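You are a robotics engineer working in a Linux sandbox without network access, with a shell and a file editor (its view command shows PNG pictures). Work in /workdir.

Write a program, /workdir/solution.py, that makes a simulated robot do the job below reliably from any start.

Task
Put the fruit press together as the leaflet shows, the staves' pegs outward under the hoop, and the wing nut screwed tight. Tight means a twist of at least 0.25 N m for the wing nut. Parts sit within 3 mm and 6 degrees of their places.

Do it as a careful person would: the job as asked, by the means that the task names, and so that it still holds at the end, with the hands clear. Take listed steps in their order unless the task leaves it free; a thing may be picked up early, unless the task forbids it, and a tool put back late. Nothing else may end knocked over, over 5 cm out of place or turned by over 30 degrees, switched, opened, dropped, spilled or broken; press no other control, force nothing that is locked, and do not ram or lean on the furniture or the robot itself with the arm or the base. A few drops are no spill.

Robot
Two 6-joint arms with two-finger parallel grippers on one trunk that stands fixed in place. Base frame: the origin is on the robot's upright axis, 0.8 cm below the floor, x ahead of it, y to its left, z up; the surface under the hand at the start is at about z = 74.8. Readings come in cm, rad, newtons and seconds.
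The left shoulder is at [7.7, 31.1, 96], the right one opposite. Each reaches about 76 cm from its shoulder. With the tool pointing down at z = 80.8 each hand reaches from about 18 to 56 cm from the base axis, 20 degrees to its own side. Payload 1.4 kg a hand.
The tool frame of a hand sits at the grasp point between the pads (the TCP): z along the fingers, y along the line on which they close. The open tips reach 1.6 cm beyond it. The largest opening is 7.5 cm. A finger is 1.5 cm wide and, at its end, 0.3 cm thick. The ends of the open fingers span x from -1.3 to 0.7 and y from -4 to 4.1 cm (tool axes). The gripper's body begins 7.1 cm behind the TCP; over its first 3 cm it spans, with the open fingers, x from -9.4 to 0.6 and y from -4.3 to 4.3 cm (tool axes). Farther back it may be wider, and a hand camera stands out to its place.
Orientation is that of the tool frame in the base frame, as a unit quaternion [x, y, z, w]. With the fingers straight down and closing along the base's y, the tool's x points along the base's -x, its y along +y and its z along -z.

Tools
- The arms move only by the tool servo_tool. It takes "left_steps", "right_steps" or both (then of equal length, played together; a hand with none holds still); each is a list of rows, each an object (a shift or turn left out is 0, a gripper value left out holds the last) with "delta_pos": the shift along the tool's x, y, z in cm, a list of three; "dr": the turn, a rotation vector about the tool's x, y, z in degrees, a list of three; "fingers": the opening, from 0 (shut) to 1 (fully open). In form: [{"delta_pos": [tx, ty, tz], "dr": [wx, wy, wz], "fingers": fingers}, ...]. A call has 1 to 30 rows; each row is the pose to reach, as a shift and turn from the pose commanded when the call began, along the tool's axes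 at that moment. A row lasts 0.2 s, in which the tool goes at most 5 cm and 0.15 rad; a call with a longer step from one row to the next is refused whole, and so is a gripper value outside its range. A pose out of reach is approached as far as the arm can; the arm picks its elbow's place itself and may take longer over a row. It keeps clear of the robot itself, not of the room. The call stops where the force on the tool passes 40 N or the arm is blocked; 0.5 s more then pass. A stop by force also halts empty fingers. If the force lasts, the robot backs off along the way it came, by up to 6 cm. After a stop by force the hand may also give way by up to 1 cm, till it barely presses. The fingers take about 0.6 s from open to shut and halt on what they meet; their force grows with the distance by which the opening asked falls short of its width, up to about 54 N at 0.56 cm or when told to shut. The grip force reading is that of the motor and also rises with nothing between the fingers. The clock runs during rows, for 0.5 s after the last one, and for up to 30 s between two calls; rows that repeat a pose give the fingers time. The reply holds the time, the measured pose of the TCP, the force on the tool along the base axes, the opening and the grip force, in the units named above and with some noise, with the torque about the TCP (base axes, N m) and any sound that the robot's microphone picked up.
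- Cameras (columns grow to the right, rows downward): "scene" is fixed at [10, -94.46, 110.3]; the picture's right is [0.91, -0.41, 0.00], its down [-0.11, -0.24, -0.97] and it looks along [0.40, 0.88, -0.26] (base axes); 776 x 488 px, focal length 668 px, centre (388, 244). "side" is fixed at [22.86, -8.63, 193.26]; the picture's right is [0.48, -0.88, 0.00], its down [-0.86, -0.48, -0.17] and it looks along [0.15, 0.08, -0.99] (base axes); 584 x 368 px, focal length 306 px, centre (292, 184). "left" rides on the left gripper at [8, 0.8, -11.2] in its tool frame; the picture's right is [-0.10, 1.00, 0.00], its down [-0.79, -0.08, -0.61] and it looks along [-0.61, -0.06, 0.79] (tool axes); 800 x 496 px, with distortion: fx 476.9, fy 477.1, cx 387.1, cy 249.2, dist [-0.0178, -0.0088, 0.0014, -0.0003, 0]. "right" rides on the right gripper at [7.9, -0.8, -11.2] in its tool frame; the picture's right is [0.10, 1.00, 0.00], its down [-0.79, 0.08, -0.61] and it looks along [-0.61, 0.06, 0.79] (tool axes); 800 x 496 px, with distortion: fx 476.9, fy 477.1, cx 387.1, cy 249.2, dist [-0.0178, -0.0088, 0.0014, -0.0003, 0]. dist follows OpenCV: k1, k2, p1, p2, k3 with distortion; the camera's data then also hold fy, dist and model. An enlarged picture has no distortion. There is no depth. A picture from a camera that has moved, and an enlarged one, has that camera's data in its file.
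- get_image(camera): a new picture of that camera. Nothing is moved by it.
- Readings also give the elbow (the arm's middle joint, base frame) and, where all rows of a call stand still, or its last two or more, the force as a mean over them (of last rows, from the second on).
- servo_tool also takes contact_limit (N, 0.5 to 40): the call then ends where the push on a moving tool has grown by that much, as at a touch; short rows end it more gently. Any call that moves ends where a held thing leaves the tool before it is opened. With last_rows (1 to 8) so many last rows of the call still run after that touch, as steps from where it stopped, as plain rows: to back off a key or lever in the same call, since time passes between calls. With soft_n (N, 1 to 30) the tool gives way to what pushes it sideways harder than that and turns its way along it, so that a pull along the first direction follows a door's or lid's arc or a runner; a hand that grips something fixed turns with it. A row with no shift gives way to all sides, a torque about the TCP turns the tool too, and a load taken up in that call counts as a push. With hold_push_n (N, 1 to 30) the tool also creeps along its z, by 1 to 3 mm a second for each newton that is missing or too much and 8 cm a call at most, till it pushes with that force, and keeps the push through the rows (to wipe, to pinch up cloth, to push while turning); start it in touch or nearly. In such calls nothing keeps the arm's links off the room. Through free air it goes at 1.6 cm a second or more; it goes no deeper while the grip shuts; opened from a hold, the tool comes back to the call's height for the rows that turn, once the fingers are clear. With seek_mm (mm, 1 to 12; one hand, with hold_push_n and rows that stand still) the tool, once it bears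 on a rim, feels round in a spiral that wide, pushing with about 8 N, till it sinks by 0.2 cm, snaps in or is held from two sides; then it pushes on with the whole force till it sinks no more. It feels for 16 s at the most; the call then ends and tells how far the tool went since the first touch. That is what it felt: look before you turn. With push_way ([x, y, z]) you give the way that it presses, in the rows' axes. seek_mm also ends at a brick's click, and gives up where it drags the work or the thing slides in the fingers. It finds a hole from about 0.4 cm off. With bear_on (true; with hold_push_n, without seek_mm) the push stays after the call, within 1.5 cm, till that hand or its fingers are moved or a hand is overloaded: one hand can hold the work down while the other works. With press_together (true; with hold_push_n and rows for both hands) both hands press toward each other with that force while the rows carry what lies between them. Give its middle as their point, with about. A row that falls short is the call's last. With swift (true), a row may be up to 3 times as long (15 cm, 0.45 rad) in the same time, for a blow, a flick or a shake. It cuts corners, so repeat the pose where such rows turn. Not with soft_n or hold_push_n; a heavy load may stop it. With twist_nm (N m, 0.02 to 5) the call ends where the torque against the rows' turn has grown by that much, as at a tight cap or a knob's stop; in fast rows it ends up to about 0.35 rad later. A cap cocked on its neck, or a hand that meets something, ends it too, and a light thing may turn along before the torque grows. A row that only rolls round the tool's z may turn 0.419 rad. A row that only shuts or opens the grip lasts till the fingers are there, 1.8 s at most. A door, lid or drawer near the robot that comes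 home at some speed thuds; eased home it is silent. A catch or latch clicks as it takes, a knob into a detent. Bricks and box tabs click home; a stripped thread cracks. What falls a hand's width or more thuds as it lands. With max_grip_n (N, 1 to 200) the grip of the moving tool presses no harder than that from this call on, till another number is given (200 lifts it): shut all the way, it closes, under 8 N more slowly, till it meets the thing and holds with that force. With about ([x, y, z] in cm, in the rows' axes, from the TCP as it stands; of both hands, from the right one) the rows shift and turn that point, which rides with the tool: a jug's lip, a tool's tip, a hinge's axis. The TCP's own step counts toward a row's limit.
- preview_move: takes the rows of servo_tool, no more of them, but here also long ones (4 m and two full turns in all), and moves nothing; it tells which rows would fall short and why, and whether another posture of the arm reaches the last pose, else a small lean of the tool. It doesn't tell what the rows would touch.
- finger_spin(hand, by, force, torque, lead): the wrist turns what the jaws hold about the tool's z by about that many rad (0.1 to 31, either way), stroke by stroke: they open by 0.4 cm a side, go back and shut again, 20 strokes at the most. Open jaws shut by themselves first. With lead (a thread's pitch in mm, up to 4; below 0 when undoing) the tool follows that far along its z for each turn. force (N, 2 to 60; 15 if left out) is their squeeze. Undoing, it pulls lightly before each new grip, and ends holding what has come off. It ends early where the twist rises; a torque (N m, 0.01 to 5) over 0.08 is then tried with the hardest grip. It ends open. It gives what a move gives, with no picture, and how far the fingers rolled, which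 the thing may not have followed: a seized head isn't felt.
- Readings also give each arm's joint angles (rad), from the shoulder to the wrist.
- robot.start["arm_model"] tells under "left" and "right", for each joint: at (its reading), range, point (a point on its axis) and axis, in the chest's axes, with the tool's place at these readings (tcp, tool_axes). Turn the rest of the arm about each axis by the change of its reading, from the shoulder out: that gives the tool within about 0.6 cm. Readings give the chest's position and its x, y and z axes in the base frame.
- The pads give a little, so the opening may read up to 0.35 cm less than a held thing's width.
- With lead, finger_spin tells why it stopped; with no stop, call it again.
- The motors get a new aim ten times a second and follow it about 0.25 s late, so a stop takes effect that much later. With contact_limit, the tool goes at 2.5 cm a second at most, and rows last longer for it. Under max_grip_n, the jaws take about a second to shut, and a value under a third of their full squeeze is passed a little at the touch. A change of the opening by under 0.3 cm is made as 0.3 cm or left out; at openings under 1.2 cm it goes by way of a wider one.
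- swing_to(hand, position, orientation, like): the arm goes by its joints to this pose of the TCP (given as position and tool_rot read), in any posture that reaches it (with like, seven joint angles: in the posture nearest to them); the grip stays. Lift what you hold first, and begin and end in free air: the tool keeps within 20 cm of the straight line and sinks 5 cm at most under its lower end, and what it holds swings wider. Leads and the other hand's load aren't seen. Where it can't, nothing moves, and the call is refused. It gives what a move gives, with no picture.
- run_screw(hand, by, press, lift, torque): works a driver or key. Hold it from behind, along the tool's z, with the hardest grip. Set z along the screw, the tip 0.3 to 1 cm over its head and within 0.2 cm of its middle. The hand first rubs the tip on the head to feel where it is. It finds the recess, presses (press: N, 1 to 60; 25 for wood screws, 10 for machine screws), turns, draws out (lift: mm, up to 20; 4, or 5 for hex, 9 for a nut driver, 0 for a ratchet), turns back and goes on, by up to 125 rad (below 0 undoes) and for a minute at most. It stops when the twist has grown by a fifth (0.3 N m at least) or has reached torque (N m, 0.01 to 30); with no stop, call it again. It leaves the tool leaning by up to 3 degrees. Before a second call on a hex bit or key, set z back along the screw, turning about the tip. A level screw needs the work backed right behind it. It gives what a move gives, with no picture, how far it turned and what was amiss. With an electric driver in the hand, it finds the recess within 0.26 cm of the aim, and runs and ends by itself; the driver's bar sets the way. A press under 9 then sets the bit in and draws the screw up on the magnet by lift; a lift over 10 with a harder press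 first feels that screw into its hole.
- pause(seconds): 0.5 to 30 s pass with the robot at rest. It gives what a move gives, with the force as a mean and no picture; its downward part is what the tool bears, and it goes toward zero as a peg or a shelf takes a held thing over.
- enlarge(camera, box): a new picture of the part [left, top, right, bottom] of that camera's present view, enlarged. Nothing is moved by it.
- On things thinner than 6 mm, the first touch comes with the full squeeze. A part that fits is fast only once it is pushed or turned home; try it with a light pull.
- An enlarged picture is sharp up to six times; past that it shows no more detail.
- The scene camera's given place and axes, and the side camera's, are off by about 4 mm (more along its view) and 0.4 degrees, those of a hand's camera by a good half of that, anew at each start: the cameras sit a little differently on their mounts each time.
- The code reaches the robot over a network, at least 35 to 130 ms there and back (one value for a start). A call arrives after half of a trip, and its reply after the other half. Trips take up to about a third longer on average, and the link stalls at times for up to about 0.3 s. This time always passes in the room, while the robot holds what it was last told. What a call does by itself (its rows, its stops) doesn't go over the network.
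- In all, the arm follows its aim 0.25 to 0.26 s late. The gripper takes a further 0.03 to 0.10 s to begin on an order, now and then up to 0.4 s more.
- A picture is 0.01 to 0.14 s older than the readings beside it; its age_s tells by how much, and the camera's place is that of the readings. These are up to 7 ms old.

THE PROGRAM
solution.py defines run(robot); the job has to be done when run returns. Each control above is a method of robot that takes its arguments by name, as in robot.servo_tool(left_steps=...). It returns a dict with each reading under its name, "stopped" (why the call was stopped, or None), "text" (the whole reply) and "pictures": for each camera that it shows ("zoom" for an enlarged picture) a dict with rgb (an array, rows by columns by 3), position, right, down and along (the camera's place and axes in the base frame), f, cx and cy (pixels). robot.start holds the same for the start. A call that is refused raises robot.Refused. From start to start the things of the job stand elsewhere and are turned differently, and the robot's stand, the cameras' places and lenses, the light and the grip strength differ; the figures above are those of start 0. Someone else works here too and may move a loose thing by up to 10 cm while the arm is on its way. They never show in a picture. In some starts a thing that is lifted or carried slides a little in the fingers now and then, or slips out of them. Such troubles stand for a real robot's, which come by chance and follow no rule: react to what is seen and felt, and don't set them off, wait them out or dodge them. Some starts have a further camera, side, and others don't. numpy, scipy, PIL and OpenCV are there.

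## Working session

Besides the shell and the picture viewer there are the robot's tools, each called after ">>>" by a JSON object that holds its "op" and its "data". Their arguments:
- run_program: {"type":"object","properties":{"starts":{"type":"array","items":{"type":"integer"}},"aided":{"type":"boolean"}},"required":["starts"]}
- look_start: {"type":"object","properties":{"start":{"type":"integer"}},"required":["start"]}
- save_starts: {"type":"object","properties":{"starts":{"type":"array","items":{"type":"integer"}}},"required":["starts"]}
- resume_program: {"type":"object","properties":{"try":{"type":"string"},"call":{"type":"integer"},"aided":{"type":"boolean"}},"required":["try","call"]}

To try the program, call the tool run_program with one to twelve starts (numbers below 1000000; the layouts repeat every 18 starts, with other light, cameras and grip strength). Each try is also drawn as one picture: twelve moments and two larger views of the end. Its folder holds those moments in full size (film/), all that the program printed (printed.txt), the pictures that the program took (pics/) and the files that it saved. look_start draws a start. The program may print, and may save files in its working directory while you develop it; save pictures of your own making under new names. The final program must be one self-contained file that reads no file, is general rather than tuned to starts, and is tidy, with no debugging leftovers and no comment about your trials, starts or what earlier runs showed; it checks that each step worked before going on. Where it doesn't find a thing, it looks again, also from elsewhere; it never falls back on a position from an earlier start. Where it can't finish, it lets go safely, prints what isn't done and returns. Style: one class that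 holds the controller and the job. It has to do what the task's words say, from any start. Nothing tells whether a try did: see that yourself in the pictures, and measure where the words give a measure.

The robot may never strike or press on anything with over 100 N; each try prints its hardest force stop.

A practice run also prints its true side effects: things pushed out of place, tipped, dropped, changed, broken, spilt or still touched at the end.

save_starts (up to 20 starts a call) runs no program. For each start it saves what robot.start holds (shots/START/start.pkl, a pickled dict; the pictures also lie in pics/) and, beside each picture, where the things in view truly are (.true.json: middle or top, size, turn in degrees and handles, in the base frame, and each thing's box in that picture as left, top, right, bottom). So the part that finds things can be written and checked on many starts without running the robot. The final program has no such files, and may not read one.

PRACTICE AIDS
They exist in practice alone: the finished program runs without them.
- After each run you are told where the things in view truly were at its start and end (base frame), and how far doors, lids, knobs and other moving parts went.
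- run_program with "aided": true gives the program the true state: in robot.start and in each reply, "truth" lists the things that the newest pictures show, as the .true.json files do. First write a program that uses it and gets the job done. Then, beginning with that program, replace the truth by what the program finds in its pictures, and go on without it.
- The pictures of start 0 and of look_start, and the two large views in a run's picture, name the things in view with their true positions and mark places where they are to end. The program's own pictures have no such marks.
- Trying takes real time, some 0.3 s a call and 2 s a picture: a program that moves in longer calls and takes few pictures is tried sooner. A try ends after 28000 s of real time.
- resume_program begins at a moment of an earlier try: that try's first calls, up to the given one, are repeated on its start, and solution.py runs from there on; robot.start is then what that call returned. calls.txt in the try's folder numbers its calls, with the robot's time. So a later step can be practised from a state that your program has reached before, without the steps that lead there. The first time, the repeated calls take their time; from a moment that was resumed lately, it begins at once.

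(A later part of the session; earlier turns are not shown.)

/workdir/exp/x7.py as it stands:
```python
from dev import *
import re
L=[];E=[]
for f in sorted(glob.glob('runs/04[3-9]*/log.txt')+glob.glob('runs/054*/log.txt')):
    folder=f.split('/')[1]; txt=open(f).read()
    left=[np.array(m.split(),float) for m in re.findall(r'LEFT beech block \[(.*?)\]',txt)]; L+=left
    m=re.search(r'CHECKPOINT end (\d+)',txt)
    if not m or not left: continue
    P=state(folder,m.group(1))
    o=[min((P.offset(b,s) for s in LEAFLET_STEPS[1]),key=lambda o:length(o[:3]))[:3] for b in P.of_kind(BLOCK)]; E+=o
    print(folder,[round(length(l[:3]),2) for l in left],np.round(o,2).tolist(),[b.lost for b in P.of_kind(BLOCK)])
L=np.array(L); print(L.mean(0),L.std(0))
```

>>> {"op": "run_program", "data": {"starts": [246,247,248,249,250,251,252,253]}}

```text
start 246: the program ran to its end; ended at 1336 s after 843 calls; force stops 0; side effects: none; picture: runs/058_start246/film.png
truly, at the start (base frame, cm): press pan middle [38.9, -9.4, 81.6], turned -2.0 degrees; oak stave middle [26.5, 21.7, 79.1], turned 148.0 degrees; oak stave middle [40.3, 41.8, 79.1], turned -52.0 degrees; oak stave middle [54.7, 35.9, 79.1], turned 131.0 degrees; oak stave middle [47.5, 5.4, 79.1], turned 162.0 degrees; oak stave middle [25.8, 7.3, 79.1], turned 69.0 degrees; oak stave middle [31.9, 40.1, 79.1], turned 104.0 degrees; oak stave middle [56.2, 3.6, 79.1], turned 129.0 degrees; oak stave middle [65.5, 0.3, 79.1], turned -5.0 degrees; steel hoop middle [55.2, 17.2, 74.9], turned 5.0 degrees; half plate middle [31.5, -30.8, 75.9], turned 56.0 degrees; beech block middle [48.6, -46.9, 76.1], turned 2.0 degrees; half plate middle [40.6, -50.0, 75.9], turned -85.0 degrees; beech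 block middle [35.1, -40.3, 76.1], turned 70.0 degrees; drilled block middle [47.2, -30.0, 75.9], turned 86.0 degrees; iron disc middle [56.6, -54.7, 74.7], turned 67.0 degrees
truly, at the end (base frame, cm): press pan middle [38.9, -9.4, 81.6], turned -2.0 degrees; oak stave middle [45.1, -8.3, 82.1], turned 88.0 degrees; oak stave middle [34.4, -12.4, 82.1], turned -47.0 degrees; oak stave middle [43.3, -12.7, 82.1], turned 43.0 degrees; oak stave middle [39.1, -1.8, 82.1], turned 178.0 degrees; oak stave middle [43.5, -3.8, 82.1], turned 133.0 degrees; oak stave middle [32.6, -7.9, 82.1], turned -92.0 degrees; oak stave middle [34.7, -3.5, 82.1], turned -137.0 degrees; oak stave middle [38.7, -14.4, 82.1], turned -2.0 degrees; steel hoop middle [38.8, -8.1, 85.0], turned -2.0 degrees; half plate middle [38.9, -10.6, 78.9], turned 178.0 degrees; beech block middle [37.1, -8.0, 80.5], turned 178.0 degrees; half plate middle [39.0, -5.6, 78.9], turned -2.0 degrees; beech block middle [40.9, -8.1, 80.5], turned 179.0 degrees; drilled block middle [38.9, -8.2, 84.3], turned -2.0 degrees; iron disc middle [38.9, -8.2, 86.7], turned 80.0 degrees
[922|606|309] MISSED disc
[1331|841|380] nut [ 0.01 -0.   14.69  0.43  0.15 23.83] True
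The press is put together and tight.
[1335|843|380] END real 1835 cpu 122

start 247: the program ran to its end; ended at 1466 s after 856 calls; force stops 0; side effects: none; picture: runs/058_start247/film.png
truly, at the start (base frame, cm): press pan middle [49.5, 9.2, 80.8], turned -87.0 degrees; oak stave middle [28.6, 31.6, 78.3], turned 177.0 degrees; oak stave middle [46.5, 31.4, 78.3], turned -55.0 degrees; oak stave middle [39.3, 22.6, 78.3], turned -85.0 degrees; oak stave middle [34.4, 9.6, 78.3], turned 28.0 degrees; oak stave middle [56.4, 25.2, 78.3], turned -92.0 degrees; oak stave middle [49.9, 22.9, 78.3], turned -53.0 degrees; oak stave middle [45.3, 48.5, 78.3], turned 75.0 degrees; oak stave middle [27.4, 37.3, 78.3], turned -70.0 degrees; steel hoop middle [64.5, 42.9, 74.1], turned 52.0 degrees; half plate middle [34.0, -1.2, 75.1], turned 77.0 degrees; beech block middle [67.1, -9.1, 75.3], turned -147.0 degrees; half plate middle [70.0, -31.3, 75.1], turned -42.0 degrees; beech block middle [37.7, -13.7, 75.3], turned 58.0 degrees; drilled block middle [39.0, -29.4, 75.1], turned -79.0 degrees; iron disc middle [46.5, -17.9, 73.9], turned 5.0 degrees
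truly, at the end (base frame, cm): press pan middle [39.5, 9.6, 80.8], turned -86.0 degrees; oak stave middle [47.0, 10.1, 81.3], turned 94.0 degrees; oak stave middle [36.7, 4.9, 81.3], turned -40.0 degrees; oak stave middle [40.3, 15.9, 81.3], turned -176.0 degrees; oak stave middle [45.6, 5.6, 81.3], turned 48.0 degrees; oak stave middle [36.0, 13.7, 81.3], turned -131.0 degrees; oak stave middle [41.3, 3.4, 81.3], turned 5.0 degrees; oak stave middle [34.5, 9.1, 81.3], turned -85.0 degrees; oak stave middle [44.9, 14.4, 81.3], turned 139.0 degrees; steel hoop middle [40.8, 9.8, 84.3], turned -86.0 degrees; half plate middle [38.3, 9.5, 78.1], turned 94.0 degrees; beech block middle [40.6, 11.6, 79.7], turned -86.0 degrees; half plate middle [43.3, 9.9, 78.1], turned -86.0 degrees; beech block middle [40.9, 7.7, 79.7], turned 95.0 degrees; drilled block middle [40.9, 9.7, 83.5], turned 95.0 degrees; iron disc middle [40.9, 9.6, 85.9], turned -21.0 degrees
[1462|855|382] nut [ -0.01   0.01  14.69   0.44  -0.14 -18.9 ] True
The press is put together and tight.
[1466|856|382] END real 1934 cpu 137

start 248: the program ran to its end; ended at 1392 s after 875 calls; force stops 0; side effects: none; picture: runs/058_start248/film.png
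truly, at the start (base frame, cm): press pan middle [42.1, 5.0, 81.0], turned 100.0 degrees; oak stave middle [33.5, 49.0, 78.5], turned 178.0 degrees; oak stave middle [40.3, 19.3, 78.5], turned 51.0 degrees; oak stave middle [39.3, 50.9, 78.5], turned 63.0 degrees; oak stave middle [24.7, 18.8, 78.5], turned -25.0 degrees; oak stave middle [23.0, 39.0, 78.5], turned -89.0 degrees; oak stave middle [35.6, 35.9, 78.9], turned -83.0 degrees; oak stave middle [58.1, 7.2, 78.5], turned -8.0 degrees; oak stave middle [27.4, 48.6, 78.5], turned -166.0 degrees; steel hoop middle [50.2, 37.2, 74.3], turned 95.0 degrees; half plate middle [34.0, -19.1, 75.3], turned 95.0 degrees; beech block middle [59.2, -24.4, 75.5], turned -12.0 degrees; half plate middle [48.7, -28.7, 75.3], turned -31.0 degrees; beech block middle [55.8, -38.2, 75.5], turned -113.0 degrees; drilled block middle [45.1, -41.4, 75.3], turned 29.0 degrees; iron disc middle [59.6, -12.1, 74.1], turned -99.0 degrees
truly, at the end (base frame, cm): press pan middle [38.4, 3.8, 81.0], turned 102.0 degrees; oak stave middle [43.3, 4.9, 81.5], turned 102.0 degrees; oak stave middle [33.8, -1.7, 81.5], turned -32.0 degrees; oak stave middle [38.5, -2.7, 81.5], turned 12.0 degrees; oak stave middle [42.6, 0.1, 81.5], turned 57.0 degrees; oak stave middle [35.9, 9.5, 81.6], turned -168.0 degrees; oak stave middle [31.0, 2.3, 81.5], turned -78.0 degrees; oak stave middle [31.9, 7.0, 81.5], turned -123.0 degrees; oak stave middle [40.6, 8.8, 81.5], turned 147.0 degrees; steel hoop middle [37.2, 3.5, 84.5], turned 103.0 degrees; half plate middle [34.8, 3.0, 78.3], turned 102.0 degrees; beech block middle [36.8, 5.3, 79.9], turned 101.0 degrees; half plate middle [39.7, 4.0, 78.3], turned -78.0 degrees; beech block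 middle [37.6, 1.6, 79.9], turned -78.0 degrees; drilled block middle [37.2, 3.5, 83.7], turned 102.0 degrees; iron disc middle [37.2, 3.6, 86.1], turned -11.0 degrees
[295|159|157] STOPPED None ['right hand out of reach, approached as far as the arm can: row 4 (row 4: the arm 
[1387|874|384] nut [  0.02  -0.01  14.71   0.45   0.43 129.94] True
The press is put together and tight.
[1392|875|384] END real 1942 cpu 132

start 249: the program ran to its end; ended at 1768 s after 1079 calls; force stops 0; side effects: none; picture: runs/058_start249/film.png
truly, at the start (base frame, cm): press pan middle [54.5, -0.3, 81.0], turned -159.0 degrees; oak stave middle [27.0, 43.3, 78.5], turned 80.0 degrees; oak stave middle [30.2, 17.0, 78.5], turned 173.0 degrees; oak stave middle [32.8, 4.4, 78.5], turned -18.0 degrees; oak stave middle [33.6, -7.7, 78.5], turned -79.0 degrees; oak stave middle [46.5, 50.4, 78.5], turned 164.0 degrees; oak stave middle [34.6, 46.3, 78.5], turned -143.0 degrees; oak stave middle [48.8, 44.6, 78.5], turned -168.0 degrees; oak stave middle [34.7, 11.3, 78.5], turned 8.0 degrees; steel hoop middle [59.9, 27.8, 74.3], turned -72.0 degrees; half plate middle [45.8, -21.1, 75.3], turned 131.0 degrees; beech block middle [34.0, -18.1, 75.5], turned 23.0 degrees; half plate middle [34.1, -36.7, 75.3], turned -103.0 degrees; beech block middle [43.4, -33.3, 75.5], turned 138.0 degrees; drilled block middle [65.0, -40.7, 75.3], turned -162.0 degrees; iron disc middle [65.2, -29.7, 74.1], turned -17.0 degrees
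truly, at the end (base frame, cm): press pan middle [39.4, -3.0, 81.0], turned 175.0 degrees; oak stave middle [34.3, -8.4, 81.5], turned -50.0 degrees; oak stave middle [45.4, -4.8, 81.5], turned 85.0 degrees; oak stave middle [38.7, -10.5, 81.5], turned -5.0 degrees; oak stave middle [39.9, 2.0, 81.5], turned 174.0 degrees; oak stave middle [32.9, -3.7, 81.5], turned -95.0 degrees; oak stave middle [43.3, -9.0, 81.5], turned 40.0 degrees; oak stave middle [35.2, 0.5, 81.5], turned -140.0 degrees; oak stave middle [44.0, -0.3, 81.5], turned 130.0 degrees; steel hoop middle [39.1, -4.3, 84.5], turned -4.0 degrees; half plate middle [39.0, -6.8, 78.3], turned 175.0 degrees; beech block middle [37.3, -4.1, 79.9], turned 175.0 degrees; half plate middle [39.5, -1.7, 78.3], turned -5.0 degrees; beech block middle [41.2, -4.4, 79.9], turned 174.0 degrees; drilled block middle [39.2, -4.3, 83.7], turned 175.0 degrees; iron disc middle [39.3, -4.2, 86.1], turned -13.0 degrees
[130|89|126]   peg -1.08 1.33 -2.41
[240|129|135] MISSED pan
[240|130|136] LOOK FOR disc [ 65. -30.   0.] 3
[519|303|203] MISSED beech block
[534|313|207] MISSED beech block
[534|313|207] LOOK FOR beech block [ 35. -18.   1.] 0
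[1254|764|361] SLIPPED disc [ 66.7 -30.1   6.2]
[1254|764|361] LOOK FOR disc [ 67. -30.   2.] 0
[1760|1076|449] nut [  -0.      0.01   14.69    0.01    0.08 -109.72] True
The press is put together and tight.
[1767|1079|449] END real 2272 cpu 182

start 250: the program ran to its end; ended at 1347 s after 839 calls; force stops 0; side effects: none; picture: runs/058_start250/film.png
truly, at the start (base frame, cm): press pan middle [50.6, -6.2, 82.2], turned -85.0 degrees; oak stave middle [33.3, 40.4, 79.7], turned -80.0 degrees; oak stave middle [31.7, 13.9, 79.7], turned 15.0 degrees; oak stave middle [29.9, 22.4, 79.7], turned 115.0 degrees; oak stave middle [34.3, -0.3, 79.7], turned -137.0 degrees; oak stave middle [40.8, 32.4, 80.1], turned -85.0 degrees; oak stave middle [58.5, 8.6, 79.7], turned 106.0 degrees; oak stave middle [44.7, 6.9, 79.7], turned 0.0 degrees; oak stave middle [32.0, 5.8, 79.7], turned -35.0 degrees; steel hoop middle [65.9, 25.5, 75.5], turned 90.0 degrees; half plate middle [37.1, -25.8, 76.5], turned 174.0 degrees; beech block middle [48.1, -22.2, 76.7], turned -152.0 degrees; half plate middle [44.9, -48.8, 76.5], turned 133.0 degrees; beech block middle [63.8, -33.4, 76.7], turned -178.0 degrees; drilled block middle [44.5, -35.1, 76.5], turned -9.0 degrees; iron disc middle [56.7, -21.6, 75.3], turned 13.0 degrees
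truly, at the end (base frame, cm): press pan middle [36.7, -8.6, 82.2], turned -66.0 degrees; oak stave middle [40.3, -13.7, 82.7], turned 24.0 degrees; oak stave middle [43.8, -10.4, 82.7], turned 68.0 degrees; oak stave middle [35.3, -2.3, 82.7], turned -156.0 degrees; oak stave middle [43.7, -5.6, 82.7], turned 114.0 degrees; oak stave middle [35.7, -14.0, 82.7], turned -21.0 degrees; oak stave middle [32.0, -5.8, 82.7], turned -111.0 degrees; oak stave middle [32.2, -10.6, 82.7], turned -66.0 degrees; oak stave middle [40.2, -2.3, 82.7], turned 159.0 degrees; steel hoop middle [37.9, -8.1, 85.6], turned -66.0 degrees; half plate middle [40.3, -7.1, 79.5], turned -66.0 degrees; beech block middle [37.2, -6.4, 81.1], turned 114.0 degrees; half plate middle [35.6, -9.1, 79.5], turned 114.0 degrees; beech block middle [38.8, -9.8, 81.1], turned -66.0 degrees; drilled block middle [37.8, -8.1, 84.9], turned 114.0 degrees; iron disc middle [37.8, -8.1, 87.3], turned 0.0 degrees
[865|567|293] nudge hoop [-4.5  3.7  0.   0.   0.  -1.3] [0.25 1.18 0.89 0.45 1.78 0.36]
[872|570|294] nudge hoop [-4.5  3.7  0.   0.  -0.  -1.3] [ 0.26  1.18  0.9   0.58  1.47 -1.73]
[909|580|295] LOOK FOR hoop [62. 29.  0.] 0
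[1342|837|382] nut [-0.01 -0.01 14.69  0.38  0.59 65.66] True
The press is put together and tight.
[1347|839|382] END real 1777 cpu 152

start 251: the program ran to its end; ended at 1528 s after 909 calls; force stops 0; side effects: none; picture: runs/058_start251/film.png
truly, at the start (base frame, cm): press pan middle [49.0, 15.9, 82.3], turned -85.0 degrees; oak stave middle [30.9, 55.5, 79.8], turned -123.0 degrees; oak stave middle [38.8, 59.1, 79.8], turned -147.0 degrees; oak stave middle [29.3, 35.2, 79.8], turned 137.0 degrees; oak stave middle [26.8, 41.7, 79.8], turned -39.0 degrees; oak stave middle [50.5, 36.0, 79.8], turned 158.0 degrees; oak stave middle [48.0, 53.0, 79.8], turned -77.0 degrees; oak stave middle [49.9, 45.6, 79.8], turned -45.0 degrees; oak stave middle [30.4, 16.2, 79.8], turned 3.0 degrees; steel hoop middle [63.8, 47.3, 75.6], turned 113.0 degrees; half plate middle [50.7, -15.9, 76.6], turned 81.0 degrees; beech block middle [44.0, -0.3, 76.8], turned -175.0 degrees; half plate middle [40.6, -19.4, 76.6], turned 95.0 degrees; beech block middle [55.5, 0.6, 76.8], turned -107.0 degrees; drilled block middle [66.7, -9.3, 76.6], turned 99.0 degrees; iron disc middle [74.5, -30.8, 75.4], turned -167.0 degrees
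truly, at the end (base frame, cm): press pan middle [39.3, 16.3, 82.3], turned -66.0 degrees; oak stave middle [34.5, 19.2, 82.8], turned -111.0 degrees; oak stave middle [37.9, 22.7, 82.8], turned -157.0 degrees; oak stave middle [42.7, 22.7, 82.8], turned 158.0 degrees; oak stave middle [38.2, 10.9, 82.8], turned -21.0 degrees; oak stave middle [46.2, 19.3, 82.8], turned 114.0 degrees; oak stave middle [34.7, 14.3, 82.8], turned -66.0 degrees; oak stave middle [43.0, 11.0, 82.8], turned 24.0 degrees; oak stave middle [46.2, 14.5, 82.8], turned 69.0 degrees; steel hoop middle [40.4, 16.9, 85.8], turned -66.0 degrees; half plate middle [38.1, 15.6, 79.6], turned 114.0 degrees; beech block middle [41.2, 15.0, 81.2], turned -66.0 degrees; half plate middle [42.7, 17.7, 79.6], turned -66.0 degrees; beech block middle [39.6, 18.5, 81.2], turned -67.0 degrees; drilled block middle [40.4, 16.9, 85.0], turned 114.0 degrees; iron disc middle [40.5, 16.8, 87.4], turned -93.0 degrees
[123|84|118]   peg -1.66 0.44 -2.11
[123|84|118]   peg -0.09 4.26 -4.35
[123|84|118]   peg -1.61 0.32 -1.93
[516|325|208] nudge drilled block [ 1.8 -0.6  0.  -0.   0.  -1. ] [ 0.48  1.08  1.57 -0.58  1.73 -0.98]
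[550|334|209] LOOK FOR drilled block [ 68. -10.   1.] 0
[559|342|218] tow drilled block 7.3 [('r', [70.0, -10.0], 48, 5.251173186041701), ('r', [59.0, -13.0], 48, 5.2
[592|353|219] LOOK FOR drilled block [ 59. -13.   1.] 0
[957|607|325] nudge hoop [-5.5  1.6  0.  -0.   0.  -1.3] [-0.06  1.21  0.97  0.42  1.68 -1.33]
[990|616|326] LOOK FOR hoop [58. 49.  0.] 0
[1036|650|347] nudge disc [-9.   0.1  0.   0.   0.   0. ] [ 0.08  1.41  0.6   0.46  1.64 -1.52]
[1077|661|348] LOOK FOR disc [ 66. -31.   0.] 0
[1523|907|423] nut [ 0.02  0.01 14.69  0.51 -0.06  5.19] True
The press is put together and tight.
[1527|909|423] END real 1946 cpu 153

start 252: the program ran to its end; ended at 1511 s after 917 calls; force stops 0; side effects: none; picture: runs/058_start252/film.png
truly, at the start (base frame, cm): press pan middle [45.4, -2.7, 81.6], turned 3.0 degrees; oak stave middle [47.9, 25.9, 79.1], turned -79.0 degrees; oak stave middle [32.5, 25.3, 79.1], turned -13.0 degrees; oak stave middle [67.3, 15.9, 79.1], turned 139.0 degrees; oak stave middle [56.7, 14.4, 79.1], turned 73.0 degrees; oak stave middle [31.4, 13.0, 79.1], turned -87.0 degrees; oak stave middle [43.1, 31.0, 79.5], turned -87.0 degrees; oak stave middle [34.9, 47.2, 79.1], turned -78.0 degrees; oak stave middle [44.2, 46.2, 79.1], turned -19.0 degrees; steel hoop middle [71.3, 30.6, 74.9], turned -83.0 degrees; half plate middle [38.7, -21.2, 75.9], turned 130.0 degrees; beech block middle [77.1, -32.5, 76.1], turned 91.0 degrees; half plate middle [34.0, -38.0, 75.9], turned 112.0 degrees; beech block middle [46.3, -34.9, 76.1], turned 174.0 degrees; drilled block middle [51.2, -22.6, 75.9], turned 41.0 degrees; iron disc middle [64.3, -45.9, 74.7], turned 90.0 degrees
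truly, at the end (base frame, cm): press pan middle [39.8, -11.5, 81.6], turned -14.0 degrees; oak stave middle [46.2, -11.8, 82.1], turned 76.0 degrees; oak stave middle [34.6, -13.5, 82.1], turned -59.0 degrees; oak stave middle [36.9, -4.8, 82.1], turned -150.0 degrees; oak stave middle [34.0, -8.7, 82.1], turned -104.0 degrees; oak stave middle [41.7, -4.1, 82.1], turned 165.0 degrees; oak stave middle [43.3, -15.6, 82.1], turned 31.0 degrees; oak stave middle [45.5, -7.1, 82.1], turned 121.0 degrees; oak stave middle [38.5, -16.4, 82.1], turned -14.0 degrees; steel hoop middle [40.0, -10.3, 85.1], turned -14.0 degrees; half plate middle [39.5, -12.7, 78.9], turned 166.0 degrees; beech block middle [38.3, -9.8, 80.5], turned 166.0 degrees; half plate middle [40.8, -7.7, 78.9], turned -14.0 degrees; beech block middle [42.0, -10.7, 80.5], turned 166.0 degrees; drilled block middle [40.1, -10.3, 84.3], turned -14.0 degrees; iron disc middle [40.1, -10.3, 86.7], turned 122.0 degrees
[166|96|125] SLIPPED half plate [ 38.3 -21.2   5. ]
[166|96|125] LOOK FOR half plate [ 38. -21.   2.] 0
[353|193|163] LOOK FOR half plate [ 34. -38.   0.] 1
[1017|637|325] nudge hoop [-4.3 -3.9  0.   0.   0.   1.3] [-0.19  1.24  0.92  0.36  1.64  1.63]
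[1052|646|326] LOOK FOR hoop [67. 27.  0.] 0
[1507|915|418] nut [ 0.    0.01 14.69 -0.    0.08 68.86] True
The press is put together and tight.
[1511|917|418] END real 1975 cpu 172

start 253: the program ran to its end; ended at 1632 s after 993 calls; force stops 0; side effects: none; picture: runs/058_start253/film.png
truly, at the start (base frame, cm): press pan middle [52.9, -8.0, 80.9], turned -95.0 degrees; oak stave middle [44.1, 41.5, 78.4], turned -118.0 degrees; oak stave middle [35.9, 8.7, 78.4], turned 140.0 degrees; oak stave middle [51.2, 26.6, 78.4], turned -92.0 degrees; oak stave middle [36.6, -13.3, 78.4], turned 0.0 degrees; oak stave middle [52.4, 14.7, 78.4], turned -47.0 degrees; oak stave middle [41.2, 33.1, 78.4], turned -14.0 degrees; oak stave middle [49.1, 35.8, 78.4], turned 125.0 degrees; oak stave middle [37.8, -0.4, 78.4], turned -115.0 degrees; steel hoop middle [69.6, 18.5, 74.2], turned 71.0 degrees; half plate middle [42.2, -46.0, 75.3], turned -81.0 degrees; beech block middle [63.2, -60.7, 75.4], turned 25.0 degrees; half plate middle [56.5, -45.9, 75.3], turned -83.0 degrees; beech block middle [47.5, -36.1, 75.4], turned -115.0 degrees; drilled block middle [69.2, -46.7, 75.2], turned -82.0 degrees; iron disc middle [48.7, -27.0, 74.0], turned 97.0 degrees
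truly, at the end (base frame, cm): press pan middle [41.0, -8.1, 80.9], turned -114.0 degrees; oak stave middle [39.8, -2.6, 81.4], turned -158.0 degrees; oak stave middle [48.0, -6.3, 81.4], turned 111.0 degrees; oak stave middle [36.3, -6.0, 81.4], turned -113.0 degrees; oak stave middle [47.9, -11.1, 81.4], turned 66.0 degrees; oak stave middle [36.3, -10.9, 81.4], turned -69.0 degrees; oak stave middle [39.7, -14.3, 81.4], turned -24.0 degrees; oak stave middle [44.4, -14.4, 81.5], turned 21.0 degrees; oak stave middle [44.7, -2.9, 81.4], turned 156.0 degrees; steel hoop middle [42.1, -8.5, 84.4], turned -113.0 degrees; half plate middle [44.4, -9.6, 78.2], turned -114.0 degrees; beech block middle [41.4, -10.4, 79.8], turned 66.0 degrees; half plate middle [39.8, -7.5, 78.2], turned 66.0 degrees; beech block middle [43.0, -6.8, 79.8], turned -114.0 degrees; drilled block middle [42.1, -8.5, 83.6], turned 66.0 degrees; iron disc middle [42.1, -8.6, 86.0], turned 155.0 degrees
[393|226|173] SLIPPED half plate [ 45.1 -40.8  20.8]
[393|226|173] LOOK FOR half plate [ 45. -41.   6.] 0
[569|349|223] nudge drilled block [ 1.2  0.6  0.  -0.  -0.   0.7] [-0.48  1.22  1.29 -0.43  1.11  0.81]
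[597|357|224] LOOK FOR drilled block [ 70. -46.   1.] 0
[1069|674|340] nudge hoop [-3.1  4.9  0.   0.  -0.  -1.3] [ 0.36  1.22  0.99  0.34  1.49 -1.65]
[1102|683|341] LOOK FOR hoop [66. 23.  0.] 0
[1627|991|442] nut [ -0.    -0.01  14.69  -0.48  -0.08 -20.46] True
The press is put together and tight.
[1631|993|442] END real 2143 cpu 175
```

```bash
cd /workdir; ls runs/058_start246; for s in 246 247 248 249 250 251 252 253; do echo == $s; grep -E "LEFT (beech|hoop)|mended" runs/058_start$s/log.txt | cut -c1-120; done; sed -i "s#glob.glob('runs/04\[3-9\]\*/log.txt')+glob.glob('runs/054\*/log.txt')#glob.glob('runs/058*/log.txt')#" exp/x7.py; ./py exp/x7.py
```

```text
calls.txt
dbg
film
film.png
log.txt
pics
printed.txt
rec.pkl
solution.py
st
trace.pkl
== 246
[320|213|173]   LEFT beech block [-0.01  0.1  -0.02  0.35 -0.52  0.71]
[371|254|191]   LEFT beech block [ 0.09  0.06 -0.03  0.18 -0.63  0.28]
[878|584|302]   LEFT hoop [-0.03 -0.02  0.14 -0.05 -1.    0.44]
[902|597|308] mended hoop [-0.03 -0.02  0.14] [-0.02 -0.02  0.04 -0.01  0.09 -0.25]
== 247
[480|271|188]   LEFT beech block [ 0.   -0.05 -0.03  0.36  1.88 -0.03]
[568|329|210]   LEFT beech block [-0.05  0.03 -0.05  0.25  1.55 -0.28]
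[1000|610|310]   LEFT hoop [-0.11 -0.05  0.17  0.59 -1.2  -0.28]
[1027|623|316] mended hoop [-0.11 -0.05  0.17] [-0.15  0.03  0.04  0.21 -0.02 -0.56]
== 248
[388|225|180]   LEFT beech block [ 0.07  0.05 -0.02 -0.1  -1.76 -0.13]
[484|294|205]   LEFT beech block [-0.08  0.04 -0.04 -0.2  -1.41 -0.39]
[881|573|304]   LEFT hoop [-0.1   0.01  0.17 -0.26 -1.41  0.59]
[903|585|310] mended hoop [-0.1   0.01  0.17] [-0.09 -0.02  0.04  0.01 -0.26  0.38]
== 249
[503|295|202]   LEFT beech block [-0.01 -0.01 -0.03 -0.3   0.07 -0.22]
[676|401|240]   LEFT beech block [ 0.05  0.03 -0.03 -0.18  0.16  0.21]
[1210|743|354]   LEFT hoop [ 0.03  0.03  0.21 -0.66  1.58  0.13]
[1236|756|360] mended hoop [0.03 0.03 0.21] [ 0.1   0.05  0.11 -0.75  0.3   1.35]
== 250
[373|229|175]   LEFT beech block [ 0.    0.02 -0.01  0.49  0.28  0.32]
[423|274|196]   LEFT beech block [-0.    0.1  -0.01 -0.08  1.03  0.62]
[963|617|316]   LEFT hoop [-0.02  0.02  0.04  0.16 -0.27 -0.  ]
== 251
[402|230|168]   LEFT beech block [-0.08  0.02 -0.03  0.26  1.54 -0.1 ]
[488|300|196]   LEFT beech block [-0.05  0.39 -0.02  0.27  0.59  0.83]
[516|325|208]   LEFT beech block [-0.02 -0.11 -0.02  0.33  0.98 -0.34]
[1036|650|347]   LEFT hoop [-0.02 -0.01  0.04  0.04 -0.28  0.19]
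== 252
[486|287|203]   LEFT beech block [ 0.04 -0.04 -0.03  0.42 -0.32  0.05]
[579|351|226]   LEFT beech block [-0.01 -0.04 -0.01 -0.44 -0.59  0.16]
[1100|681|347]   LEFT hoop [-0.02 -0.04  0.07  0.02 -0.54  0.04]
== 253
[512|307|207]   LEFT beech block [-0.05  0.05  0.01  0.27  0.47 -0.24]
[569|349|223]   LEFT beech block [ 0.04  0.01 -0.01  0.2  -0.   -0.49]
[1165|724|362]   LEFT hoop [-0.04  0.01  0.17  0.04 -1.29  0.26]
[1190|737|368] mended hoop [-0.04  0.01  0.17] [-0.03 -0.    0.04  0.28  0.01  0.35]
058_start246 [np.float64(0.1), np.float64(0.11)] [[0.11, 0.06, -0.04], [-0.04, 0.16, -0.02]] [False, False]
058_start247 [np.float64(0.06), np.float64(0.08)] [[0.05, -0.04, -0.02], [0.0, 0.01, 0.01]] [False, False]
058_start248 [np.float64(0.09), np.float64(0.1)] [[-0.08, -0.03, 0.1], [-0.09, 0.04, -0.04]] [False, False]
058_start249 [np.float64(0.03), np.float64(0.07)] [[-0.01, -0.02, -0.02], [0.03, 0.01, -0.06]] [False, False]
058_start250 [np.float64(0.02), np.float64(0.1)] [[-0.05, 0.12, -0.01], [0.01, 0.11, -0.1]] [False, False]
058_start251 [np.float64(0.09), np.float64(0.39), np.float64(0.11)] [[0.01, -0.09, -0.03], [0.06, 0.03, 0.07]] [False, False]
058_start252 [np.float64(0.06), np.float64(0.04)] [[0.05, 0.01, -0.06], [0.01, -0.05, -0.07]] [False, False]
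058_start253 [np.float64(0.07), np.float64(0.04)] [[-0.04, 0.06, -0.04], [0.03, -0.01, -0.05]] [False, False]
[-0.004  0.038 -0.022  0.122  0.195  0.056] [0.048 0.102 0.014 0.27  0.987 0.383]
```

View /workdir/runs/058_start249/film.png

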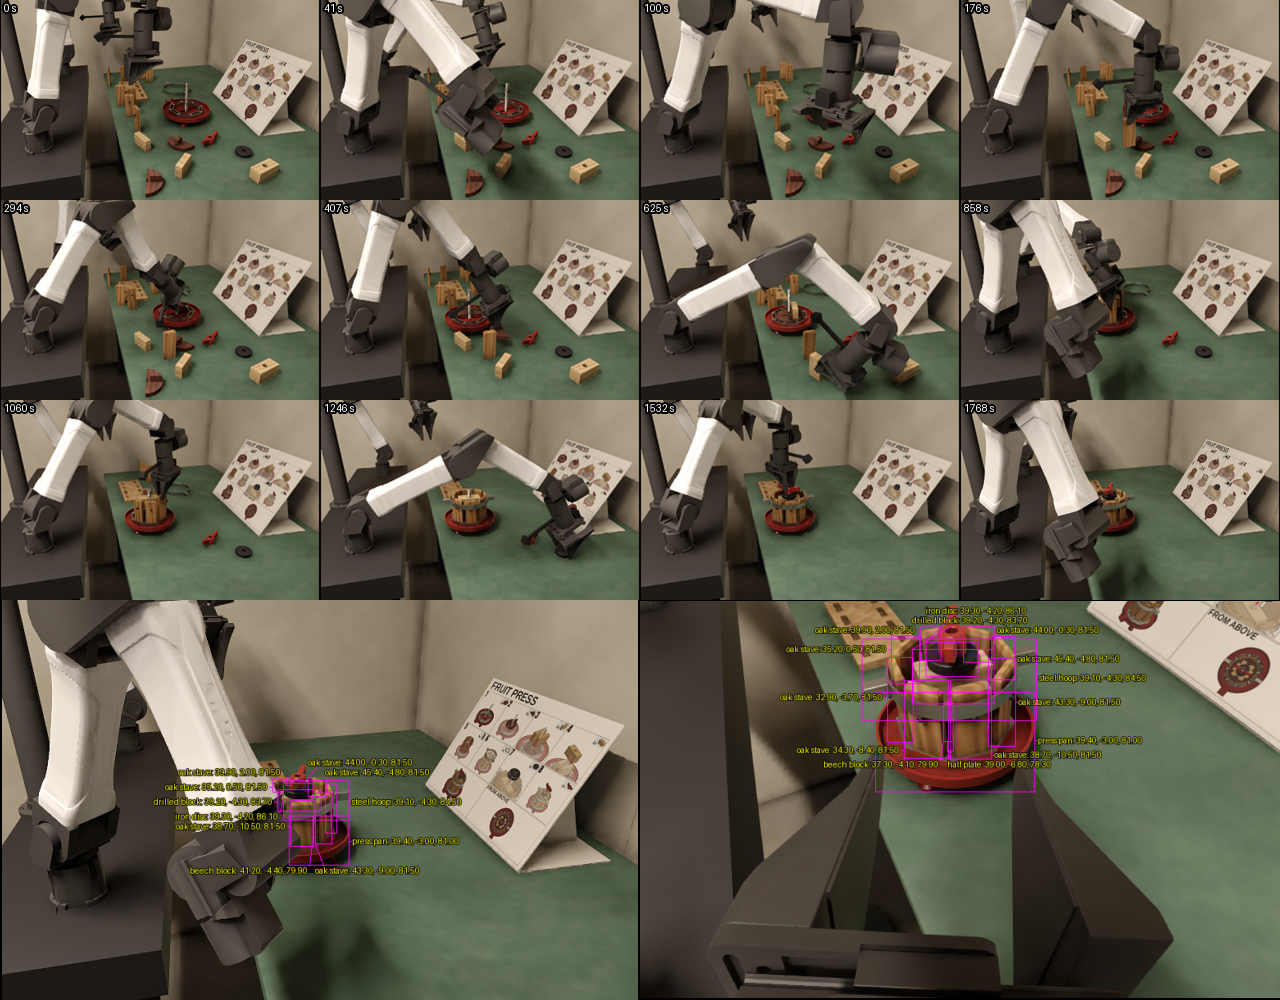

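```bash
cd /workdir; f(){ awk -F'[][|]' -v a=$2 -v b=$3 '$3>=a && $3<=b' runs/058_start$1/log.txt | grep -v "route\|fits" | cut -c1-150; }; echo 251; f 251 268 300; echo 249; f 249 120 130; f 249 295 332;  echo 246; f 246 597 616; echo 248; f 248 155 163
```

```text
251
[457|268|181]    follow left [ 2.  3. -5.  3.  4. -3.] [ -9. -31. -23.  18.  13. -18.] [ 0.04 -0.03 -0.01]
[457|268|181]    settle [ 0.04 -0.    0.48] 0.4
[459|269|181]    follow left [ 2. -1. -2.  6. -2.  0.] [ -9.  13.   8. -17. -16.  14.] [-0.09 -0.07  0.11]
[459|269|181]    settle [-0.1  -0.07  0.12] 0.2
[461|270|181]    follow left [ 2.  1. -2.  1.  4.  1.] [ -9.  28.   9. -18.  12.   7.] [ 0.01 -0.   -0.  ]
[461|270|181]    settle [ 0.    0.01 -0.01] 0.2
[463|271|181]    follow left [ -5.  -9. -14.  28. -13.  -0.] [-10.  28.   9. -18. -16.  -2.] [-0.08 -0.01  0.76]
[463|271|181]   try 1 aim [-0.01 -0.  ] hover [-0.02  0.    2.59] -> [-0.02 -0.11  2.08 -0.63 -0.48  0.28] [1.6, 0.1, 8.6]
[463|274|184]   watch beech block [[0.85, 0.64], [0.87, 0.4], [0.88, 0.29]]
[466|275|184]    follow left [-0.  6. -7.  5. -3. -2.] [  7. -32. -22.  18.  13. -17.] [ 0.01 -0.04 -0.04]
[466|275|184]    settle [-0.01 -0.04  0.46] 0.3
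[467|276|184]    follow left [ -0.  -1. -11.  10.  -1.  -0.] [  7. -31.   9. -18.  13.  14.] [ 0.1  -0.03  0.27]
[467|276|184]    settle [ 0.09 -0.03  0.27] 0.1
[469|277|184]    follow left [-0. -2.  2. -1. -1. -0.] [  7. -24.  11. -20.  13.  14.] [-0.01  0.01  0.02]
[469|277|184]    settle [-0.01  0.01  0.02] 0.1
[471|278|184]    follow left [ 0. -2.  6. -6. -0.  3.] [  7.  28.  11. -20.  14.  14.] [-0.   -0.02 -0.06]
[471|278|184]   try 2 aim [-0.02  0.06] hover [-0.03  0.05  2.62] -> [ 0.01  0.05  1.23  0.13 -0.1   0.14] [0.4, 0.8, 2.6]
[473|279|184]    follow left [-1. -4. -9. 15.  2. -0.] [  7.  28.  11. -20.  14. -10.] [-0.    0.05  0.38]
[473|279|184]   down 0 [-0.06  0.02  0.03 -0.05  0.16  0.03] [1.0, 0.2, 6.4]
[473|282|187]   watch beech block [[0.88, 0.65], [0.92, 0.28], [0.92, 0.2]]
[473|282|187]   centre [-0.13  0.07  0.04 -0.07  0.15  0.3 ] [1.0, 0.2, 6.4]
[473|282|187]    settle [0.02 0.15 0.  ] 0.0
[475|283|187]    follow left [-3. -0. -0.  0. -0. -1.] [  7.  28.  -1. -14.  11.  14.] [0.03 0.11 0.02]
[475|283|187]    settle [0.02 0.11 0.02] 0.1
[477|284|187]    follow left [-3.  0. -1.  0. -0. -1.] [  7.  28.   1. -19.  11.  15.] [0.04 0.11 0.01]
[477|284|187]    settle [0.03 0.11 0.01] 0.1
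[478|285|187]    follow left [-3. -1.  0. -0. -0.  1.] [  8.  28.   9. -20.  11.  15.] [0.03 0.1  0.01]
[478|288|190]   watch beech block [[0.88, 0.65], [0.91, 0.28], [0.93, 0.2]]
[478|288|190]   centre [-0.12  0.08  0.02 -0.06  0.07  0.47] [-1.0, 0.8, 4.9]
[478|288|190]    settle [0.03 0.14 0.  ] 0.0
[480|289|190]    follow left [-3.  0. -0. -0.  0. -3.] [  9.  27.  10. -19.  11.  15.] [0.03 0.13 0.  ]
[480|289|190]    settle [ 0.03  0.13 -0.  ] 0.0
[482|290|190]    follow left [-2.  0. -1.  1.  2. -2.] [  9.  26.  11. -18.  10.  15.] [0.03 0.12 0.  ]
[482|290|190]    settle [0.02 0.12 0.  ] 0.1
[483|291|190]    follow left [-2.  1. -2.  2. -1.  2.] [ 10.  18.  11. -20. -16.  16.] [ 0.01  0.04 -0.  ]
[483|294|193]   watch beech block [[0.89, 0.63], [0.93, 0.28], [0.91, 0.2]]
[483|294|193]   centre [-0.07  0.08  0.02  0.08  0.13  0.78] [1.0, 1.0, 5.1]
[488|297|193]    follow left [-4. -1.  5. -8. -2. -4.] [-10. -33. -21.  16.  -0. -17.] [ 0.1   0.13 -0.07]
[488|300|196]   watch beech block [[0.91, 0.62], [0.38, 0.35], [0.52, 0.26]]
[488|300|196]   LEFT beech block [-0.05  0.39 -0.02  0.27  0.59  0.83]
[488|300|196] plan beech block 7.4 [('l', [40.0, 19.0], 1, 2.2), ('l', [40.0, 18.0], 0, 2.2)]
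249
[221|121|134]    follow left [-49. -38. -30. -77.  82.  -2.] [  8.  27.  14. -20. -13.  14.] [4.27 2.47 4.89]
[221|122|135]   watch pan [[0.74, 0.02]]
[226|123|135]    follow left [-49. -37. -11. -75.  86.  14.] [ 10.  29.   4. -18.  -5.  15.] [3.99 2.59 4.  ]
[226|123|135]    settle [4.05 2.67 4.09] 10.3
[228|124|135]    follow left [-49. -35. -11. -80.  83.  13.] [ 12.  31.   0.  21. -15. -14.] [4.   2.55 3.98]
[228|124|135]    settle [4.05 2.64 4.07] 10.3
[231|125|135]    follow left [-49. -35. -11. -80.  85.  12.] [ 14.  33.  -2.  23. -17. -16.] [4.   2.54 3.98]
[231|125|135]    settle [4.05 2.63 4.07] 10.4
[234|126|135]    follow left [-48. -35. -11. -79.  85.  12.] [ 16.  35.  -1.  25. -19. -18.] [4.   2.53 3.98]
[235|127|135]   gripped 0.0 1.2 42.6
[240|129|135]    follow left [-42.   5.  -3. -16.  74.  -9.] [ 18. -27. -20.  27. -21. -20.] [2.25 3.01 0.13]
[240|129|135] MISSED pan
[240|130|136]   watch pan [[0.75, 0.2]]
[240|130|136] LOOK FOR disc [ 65. -30.   0.] 3
[240|130|136] swing left
[503|295|202]   watch beech block [[0.91, 0.52], [0.73, 0.41], [0.92, 0.44]]
[503|295|202]   LEFT beech block [-0.01 -0.01 -0.03 -0.3   0.07 -0.22]
[503|295|202] plan beech block 6.7 [('r', [34.0, -18.0], 1, 2.2), ('r', [37.0, -5.0], 0, 2.2)]
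[507|296|202]    follow right [ 4.  3.  8.  5.  3. -0.] [ -4.  22.  24. -17.   5. -15.] [-0.38 -0.23 -0.22]
[507|297|203]   watch beech block [[0.9, 0.55]]
[510|298|203]    follow right [ 3.  2.  8. -9. 17. -4.] [  2.  21.  22. -18.  11. -10.] [ 0.02 -0.23 -0.11]
[510|298|203]    settle [ 0.02 -0.27 -0.15] 1.1
[511|299|203]    follow right [ 0. -3. -7.  1. -3. -3.] [ -4. -22. -21.  17. -14.  15.] [0.23 0.23 0.18]
[511|299|203]    settle [0.23 0.24 0.18] 0.5
[513|300|203]    follow right [ 3.  2.  3. -3.  1.  5.] [-5. 21. 20. -6. 14. 16.] [-0.09  0.01 -0.09]
[513|300|203]    settle [-0.09  0.01 -0.09] 0.1
[514|301|203]   gripped 0.0 2.2 42.2
[519|303|203]    follow right [  2. -14.  -2.  -3.   4.  -1.] [ -5. -39. -20.  17. -13. -16.] [0.28 0.18 0.42]
[519|303|203] MISSED beech block
[519|304|204]   watch beech block [[0.49, 0.54]]
[519|304|204]   refit beech block 0.49 0.62 [ 0.9 -0.7 -0.2 -0.5  1.1  3.7]
[519|304|205] plan beech block 8.9 [('r', [35.0, -19.0], 10, 2.2), ('r', [37.0, -5.0], 10, 2.2)]
[521|305|205]    follow right [-1.  4. -4.  2. -1.  1.] [  7.  20. -19.  18.  14. -15.] [ 0.05  0.02 -0.02]
[521|306|206]   watch beech block [[0.46, 0.67]]
[521|306|206]   refit beech block 0.46 0.62 [-0.2  0.8 -0.   1.7 -0.5 -0.4]
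[524|307|207]    follow right [ 0.  2.  2.  5. -2. -0.] [  8.  20.  20. -16. -14.  15.] [-0.21 -0.14 -0.08]
[524|307|207]    settle [-0.25 -0.14 -0.1 ] 0.6
[526|308|207]    follow right [-3. -4. -8.  6.  3.  2.] [ -3. -11. -18. -17.  14.  15.] [0.26 0.07 0.25]
[526|308|207]    settle [0.26 0.07 0.25] 0.4
[528|309|207]    follow right [ 1.  3.  2.  2. -2.  3.] [  8.  19.  19. -18. -14. -10.] [-0.17 -0.07 -0.11]
[528|309|207]    settle [-0.17 -0.07 -0.11] 0.4
[529|310|207]    follow right [-5. -3.  1. -0.  4. -1.] [ -5. -23. -13. -19.  13. -16.] [ 0.14 -0.16  0.09]
[531|311|207]   gripped 0.0 2.2 39.7
[534|313|207]    follow right [ 2. -6.  2.  1. -1.  2.] [  7. -37. -17.  17. -13.  15.] [-0.04  0.05  0.12]
[534|313|207] MISSED beech block
[534|313|207] LOOK FOR beech block [ 35. -18.   1.] 0
[536|314|207]    follow right [  2. -15.   4.   3.  -5.  -5.] [ -5. -35. -17.  17.  13.  14.] [-0.17  0.02  0.25]
[541|316|208]    follow right [  4. -10.   2.  -0.   2.   0.] [ -5. -35.  19. -17. -13.  15.] [-0.05  0.05  0.18]
[544|318|209]    follow right [-3. -5.  7. -5.  0. -1.] [ -5.  19. -18.  17. -13.  15.] [-0.01 -0.11 -0.01]
[544|321|212] CHECKPOINT look 321
[544|321|212]   guess beech block [ 33.9 -18.8   1.1] -138 [ 1. -0.  0.] 0.79 1.49 0.02
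[544|321|216]   found [ 33.9 -18.8   1. ] [ 1.   -0.01  0.02] [0.79 1.49]
[544|321|216] plan beech block 31.0 [('r', [34.0, -19.0], 10, 4.0), ('r', [32.0, -18.0], 10, 4.0), ('l', [32.0, -18.0], 20, 7.0), ('l', [37.0, -5.0], 
[559|323|216]    follow right [  1. -10.   6.   1.   1.   4.] [  7. -35.  19. -17.  14. -14.] [-0.1  -0.06  0.16]
[559|324|217]   watch beech block [[0.79, 0.9]]
[561|325|217]    follow right [ 2.  2.  1.  5. -3.  3.] [  7.  20.  19. -19. -13.  -8.] [-0.2   0.01 -0.08]
[561|325|217]    settle [-0.21  0.03 -0.07] 0.4
[563|326|217]    follow right [-3. -1.  2.  3.  1.  2.] [ -5.  -5.  12. -19.  13. -15.] [-0.08 -0.18  0.01]
[563|326|217]    settle [-0.08 -0.18  0.01] 0.3
[564|327|217]    follow right [ 2. -0. -6.  0. -1.  1.] [  6.  11. -19. -20. -10. -16.] [0.17 0.2  0.09]
[564|327|217]    settle [0.18 0.2  0.09] 0.3
[566|328|217]    follow right [-1. -0.  9. -6. -1.  1.] [ -4.  18.  19. -20.   2. -16.] [-0.21 -0.15 -0.13]
[567|329|217]   gripped 3.94 4.0 54.6
[569|330|217]    follow right [ -3. -10.  -2.   3.   2.  -4.] [ -4. -36. -18.  18.   1. -16.] [ 0.2  -0.01  0.31]
[569|331|218]   watch beech block [[0.72, 0.89]]
[569|331|218]   in hand [ 0.   -0.    0.45  0.29  3.34  0.67]
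[572|332|218]    follow right [ 1.  5. -6.  6.  1.  8.] [  6.  19.  17. -19. -13.  15.] [-0.03  0.02 -0.01]
246
[902|597|308]   watch hoop [[0.63, 0.31], [0.81, 0.42], [0.77, 0.43]]
[902|597|308] mended hoop [-0.03 -0.02  0.14] [-0.02 -0.02  0.04 -0.01  0.09 -0.25]
[902|597|308] CHECKPOINT before disc 597
[902|597|308] plan disc 7.1 [('r', [56.0, -54.0], 20, 5.4), ('r', [38.0, -8.0], 20, 5.4)]
[910|598|308]    follow right [ -3.  -3.  -3.   2.  -0. -10.] [ -4.  24.   9. -13.  15.   6.] [-0.04 -0.21  0.23]
[910|599|309]   watch disc [[0.89, 0.7]]
[912|600|309]    follow right [ -3. -11.   5.  -0.  -0.  -8.] [ -2.  24.   9. -14. -16.   1.] [-0.04 -0.21  0.43]
[912|600|309]    settle [-0.03 -0.21  0.44] 0.4
[914|601|309]    follow right [ 1. -7.  2. -1. -0. -2.] [  5.  26. -23.  -3. -12.   8.] [ 0.1  -0.02  0.31]
[914|601|309]    settle [ 0.09 -0.01  0.31] 0.3
[915|602|309]    follow right [-4. -4. -2.  2. -1. -2.] [ -4.  27. -24.  13. -11.   9.] [-0.   -0.23  0.25]
[915|602|309]    settle [-0.01 -0.22  0.25] 0.2
[917|603|309]    follow right [-0. -3. -1.  2.  2. -3.] [  5.  28.   8. -11.   1.   9.] [ 0.02 -0.07  0.19]
[918|604|309]   gripped 4.9 5.4 50.8
[922|606|309]    follow right [ 2.  9. -4. -0. -2. -0.] [  5. -29. -23.  16. -12. -13.] [ 0.05  0.14 -0.36]
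[922|606|309] MISSED disc
[922|607|310]   watch disc [[0.86, 0.71]]
[922|607|310] plan disc 7.6 [('r', [57.0, -55.0], 22, 5.4), ('r', [38.0, -8.0], 20, 5.4)]
[926|608|310]    follow right [  2.   0.  15. -10.   1.  -0.] [ -3. -31.   9. -14. -16. -13.] [-0.11  0.17 -0.4 ]
[926|609|311]   watch disc [[0.91, 0.71]]
[929|610|311]    follow right [  1. -10.   9.  -2.   3.  -0.] [ -3.  29.   7. -12. -16. -13.] [-0.02  0.    0.3 ]
[929|610|311]    settle [-0.03  0.    0.3 ] 0.2
[930|611|311]    follow right [ 1. -9.  9. -3.  1. -1.] [ -3.  31. -22.  16. -16.  -8.] [-0.    0.07  0.23]
[930|611|311]    settle [-0.01  0.07  0.23] 0.2
[932|612|311]    follow right [ 1. -8.  7. -1. -3. -1.] [ -4.  33. -24.  17. -17.   9.] [-0.    0.11  0.21]
[932|612|311]    settle [-0.01  0.12  0.2 ] 0.2
[933|613|311]    follow right [ 1.  3. -6.  6.  2. -0.] [ -4.  34. -26.  17.  15.  10.] [-0.01  0.04 -0.02]
[934|614|311]   gripped 5.26 5.4 50.9
[937|615|311]    follow right [ 3.  9. -4. -9.  1.  0.] [  4. -31. -24.  15.  15.  10.] [ 0.24  0.02 -0.29]
[937|616|312]   watch disc [[0.87, 0.5]]
[937|616|312]   in hand [ 0.12  0.01  0.29  0.13 -0.03 -0.07]
248
[290|155|156]    follow left [0. 3. 6. 5. 6. 4.] [  7. -25.  14.  -3. -15.  15.] [-0.02  0.37 -0.31]
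[292|156|156]   gripped 1.31 1.4 55.2
[293|157|156]    follow left [-4. 16. -4.  1.  1. -1.] [ -5. -26. -14.  15. -16. -12.] [ 0.15  0.25 -0.72]
[293|158|157]   watch half plate [[0.78, 0.53]]
[293|158|157]   in hand [ 0.12  0.03 -0.16 -0.26  0.55  0.32]
[295|159|157] STOPPED None ['right hand out of reach, approached as far as the arm can: row 4 (row 4: the arm would meet the other arm; short by 1.4 c
[295|159|157]    follow right [-52.  76. -52.   3. -75. -54.] [  5. -23.  14.  19.  14.  15.] [ 1.45  0.99 -0.17]
[295|159|157] swing right
[298|161|157]    follow right [-6. -5. -1. 17.  1. -1.] [ -8. -23.  14. -18. -13. -12.] [-0.34 -0.24  0.08]
[298|161|157] swing left
[302|163|157]    follow left [ 2. -2.  4. -6.  4. -1.] [ -5.  22. -14. -17. -16. -12.] [ 0.01 -0.05  0.04]
```

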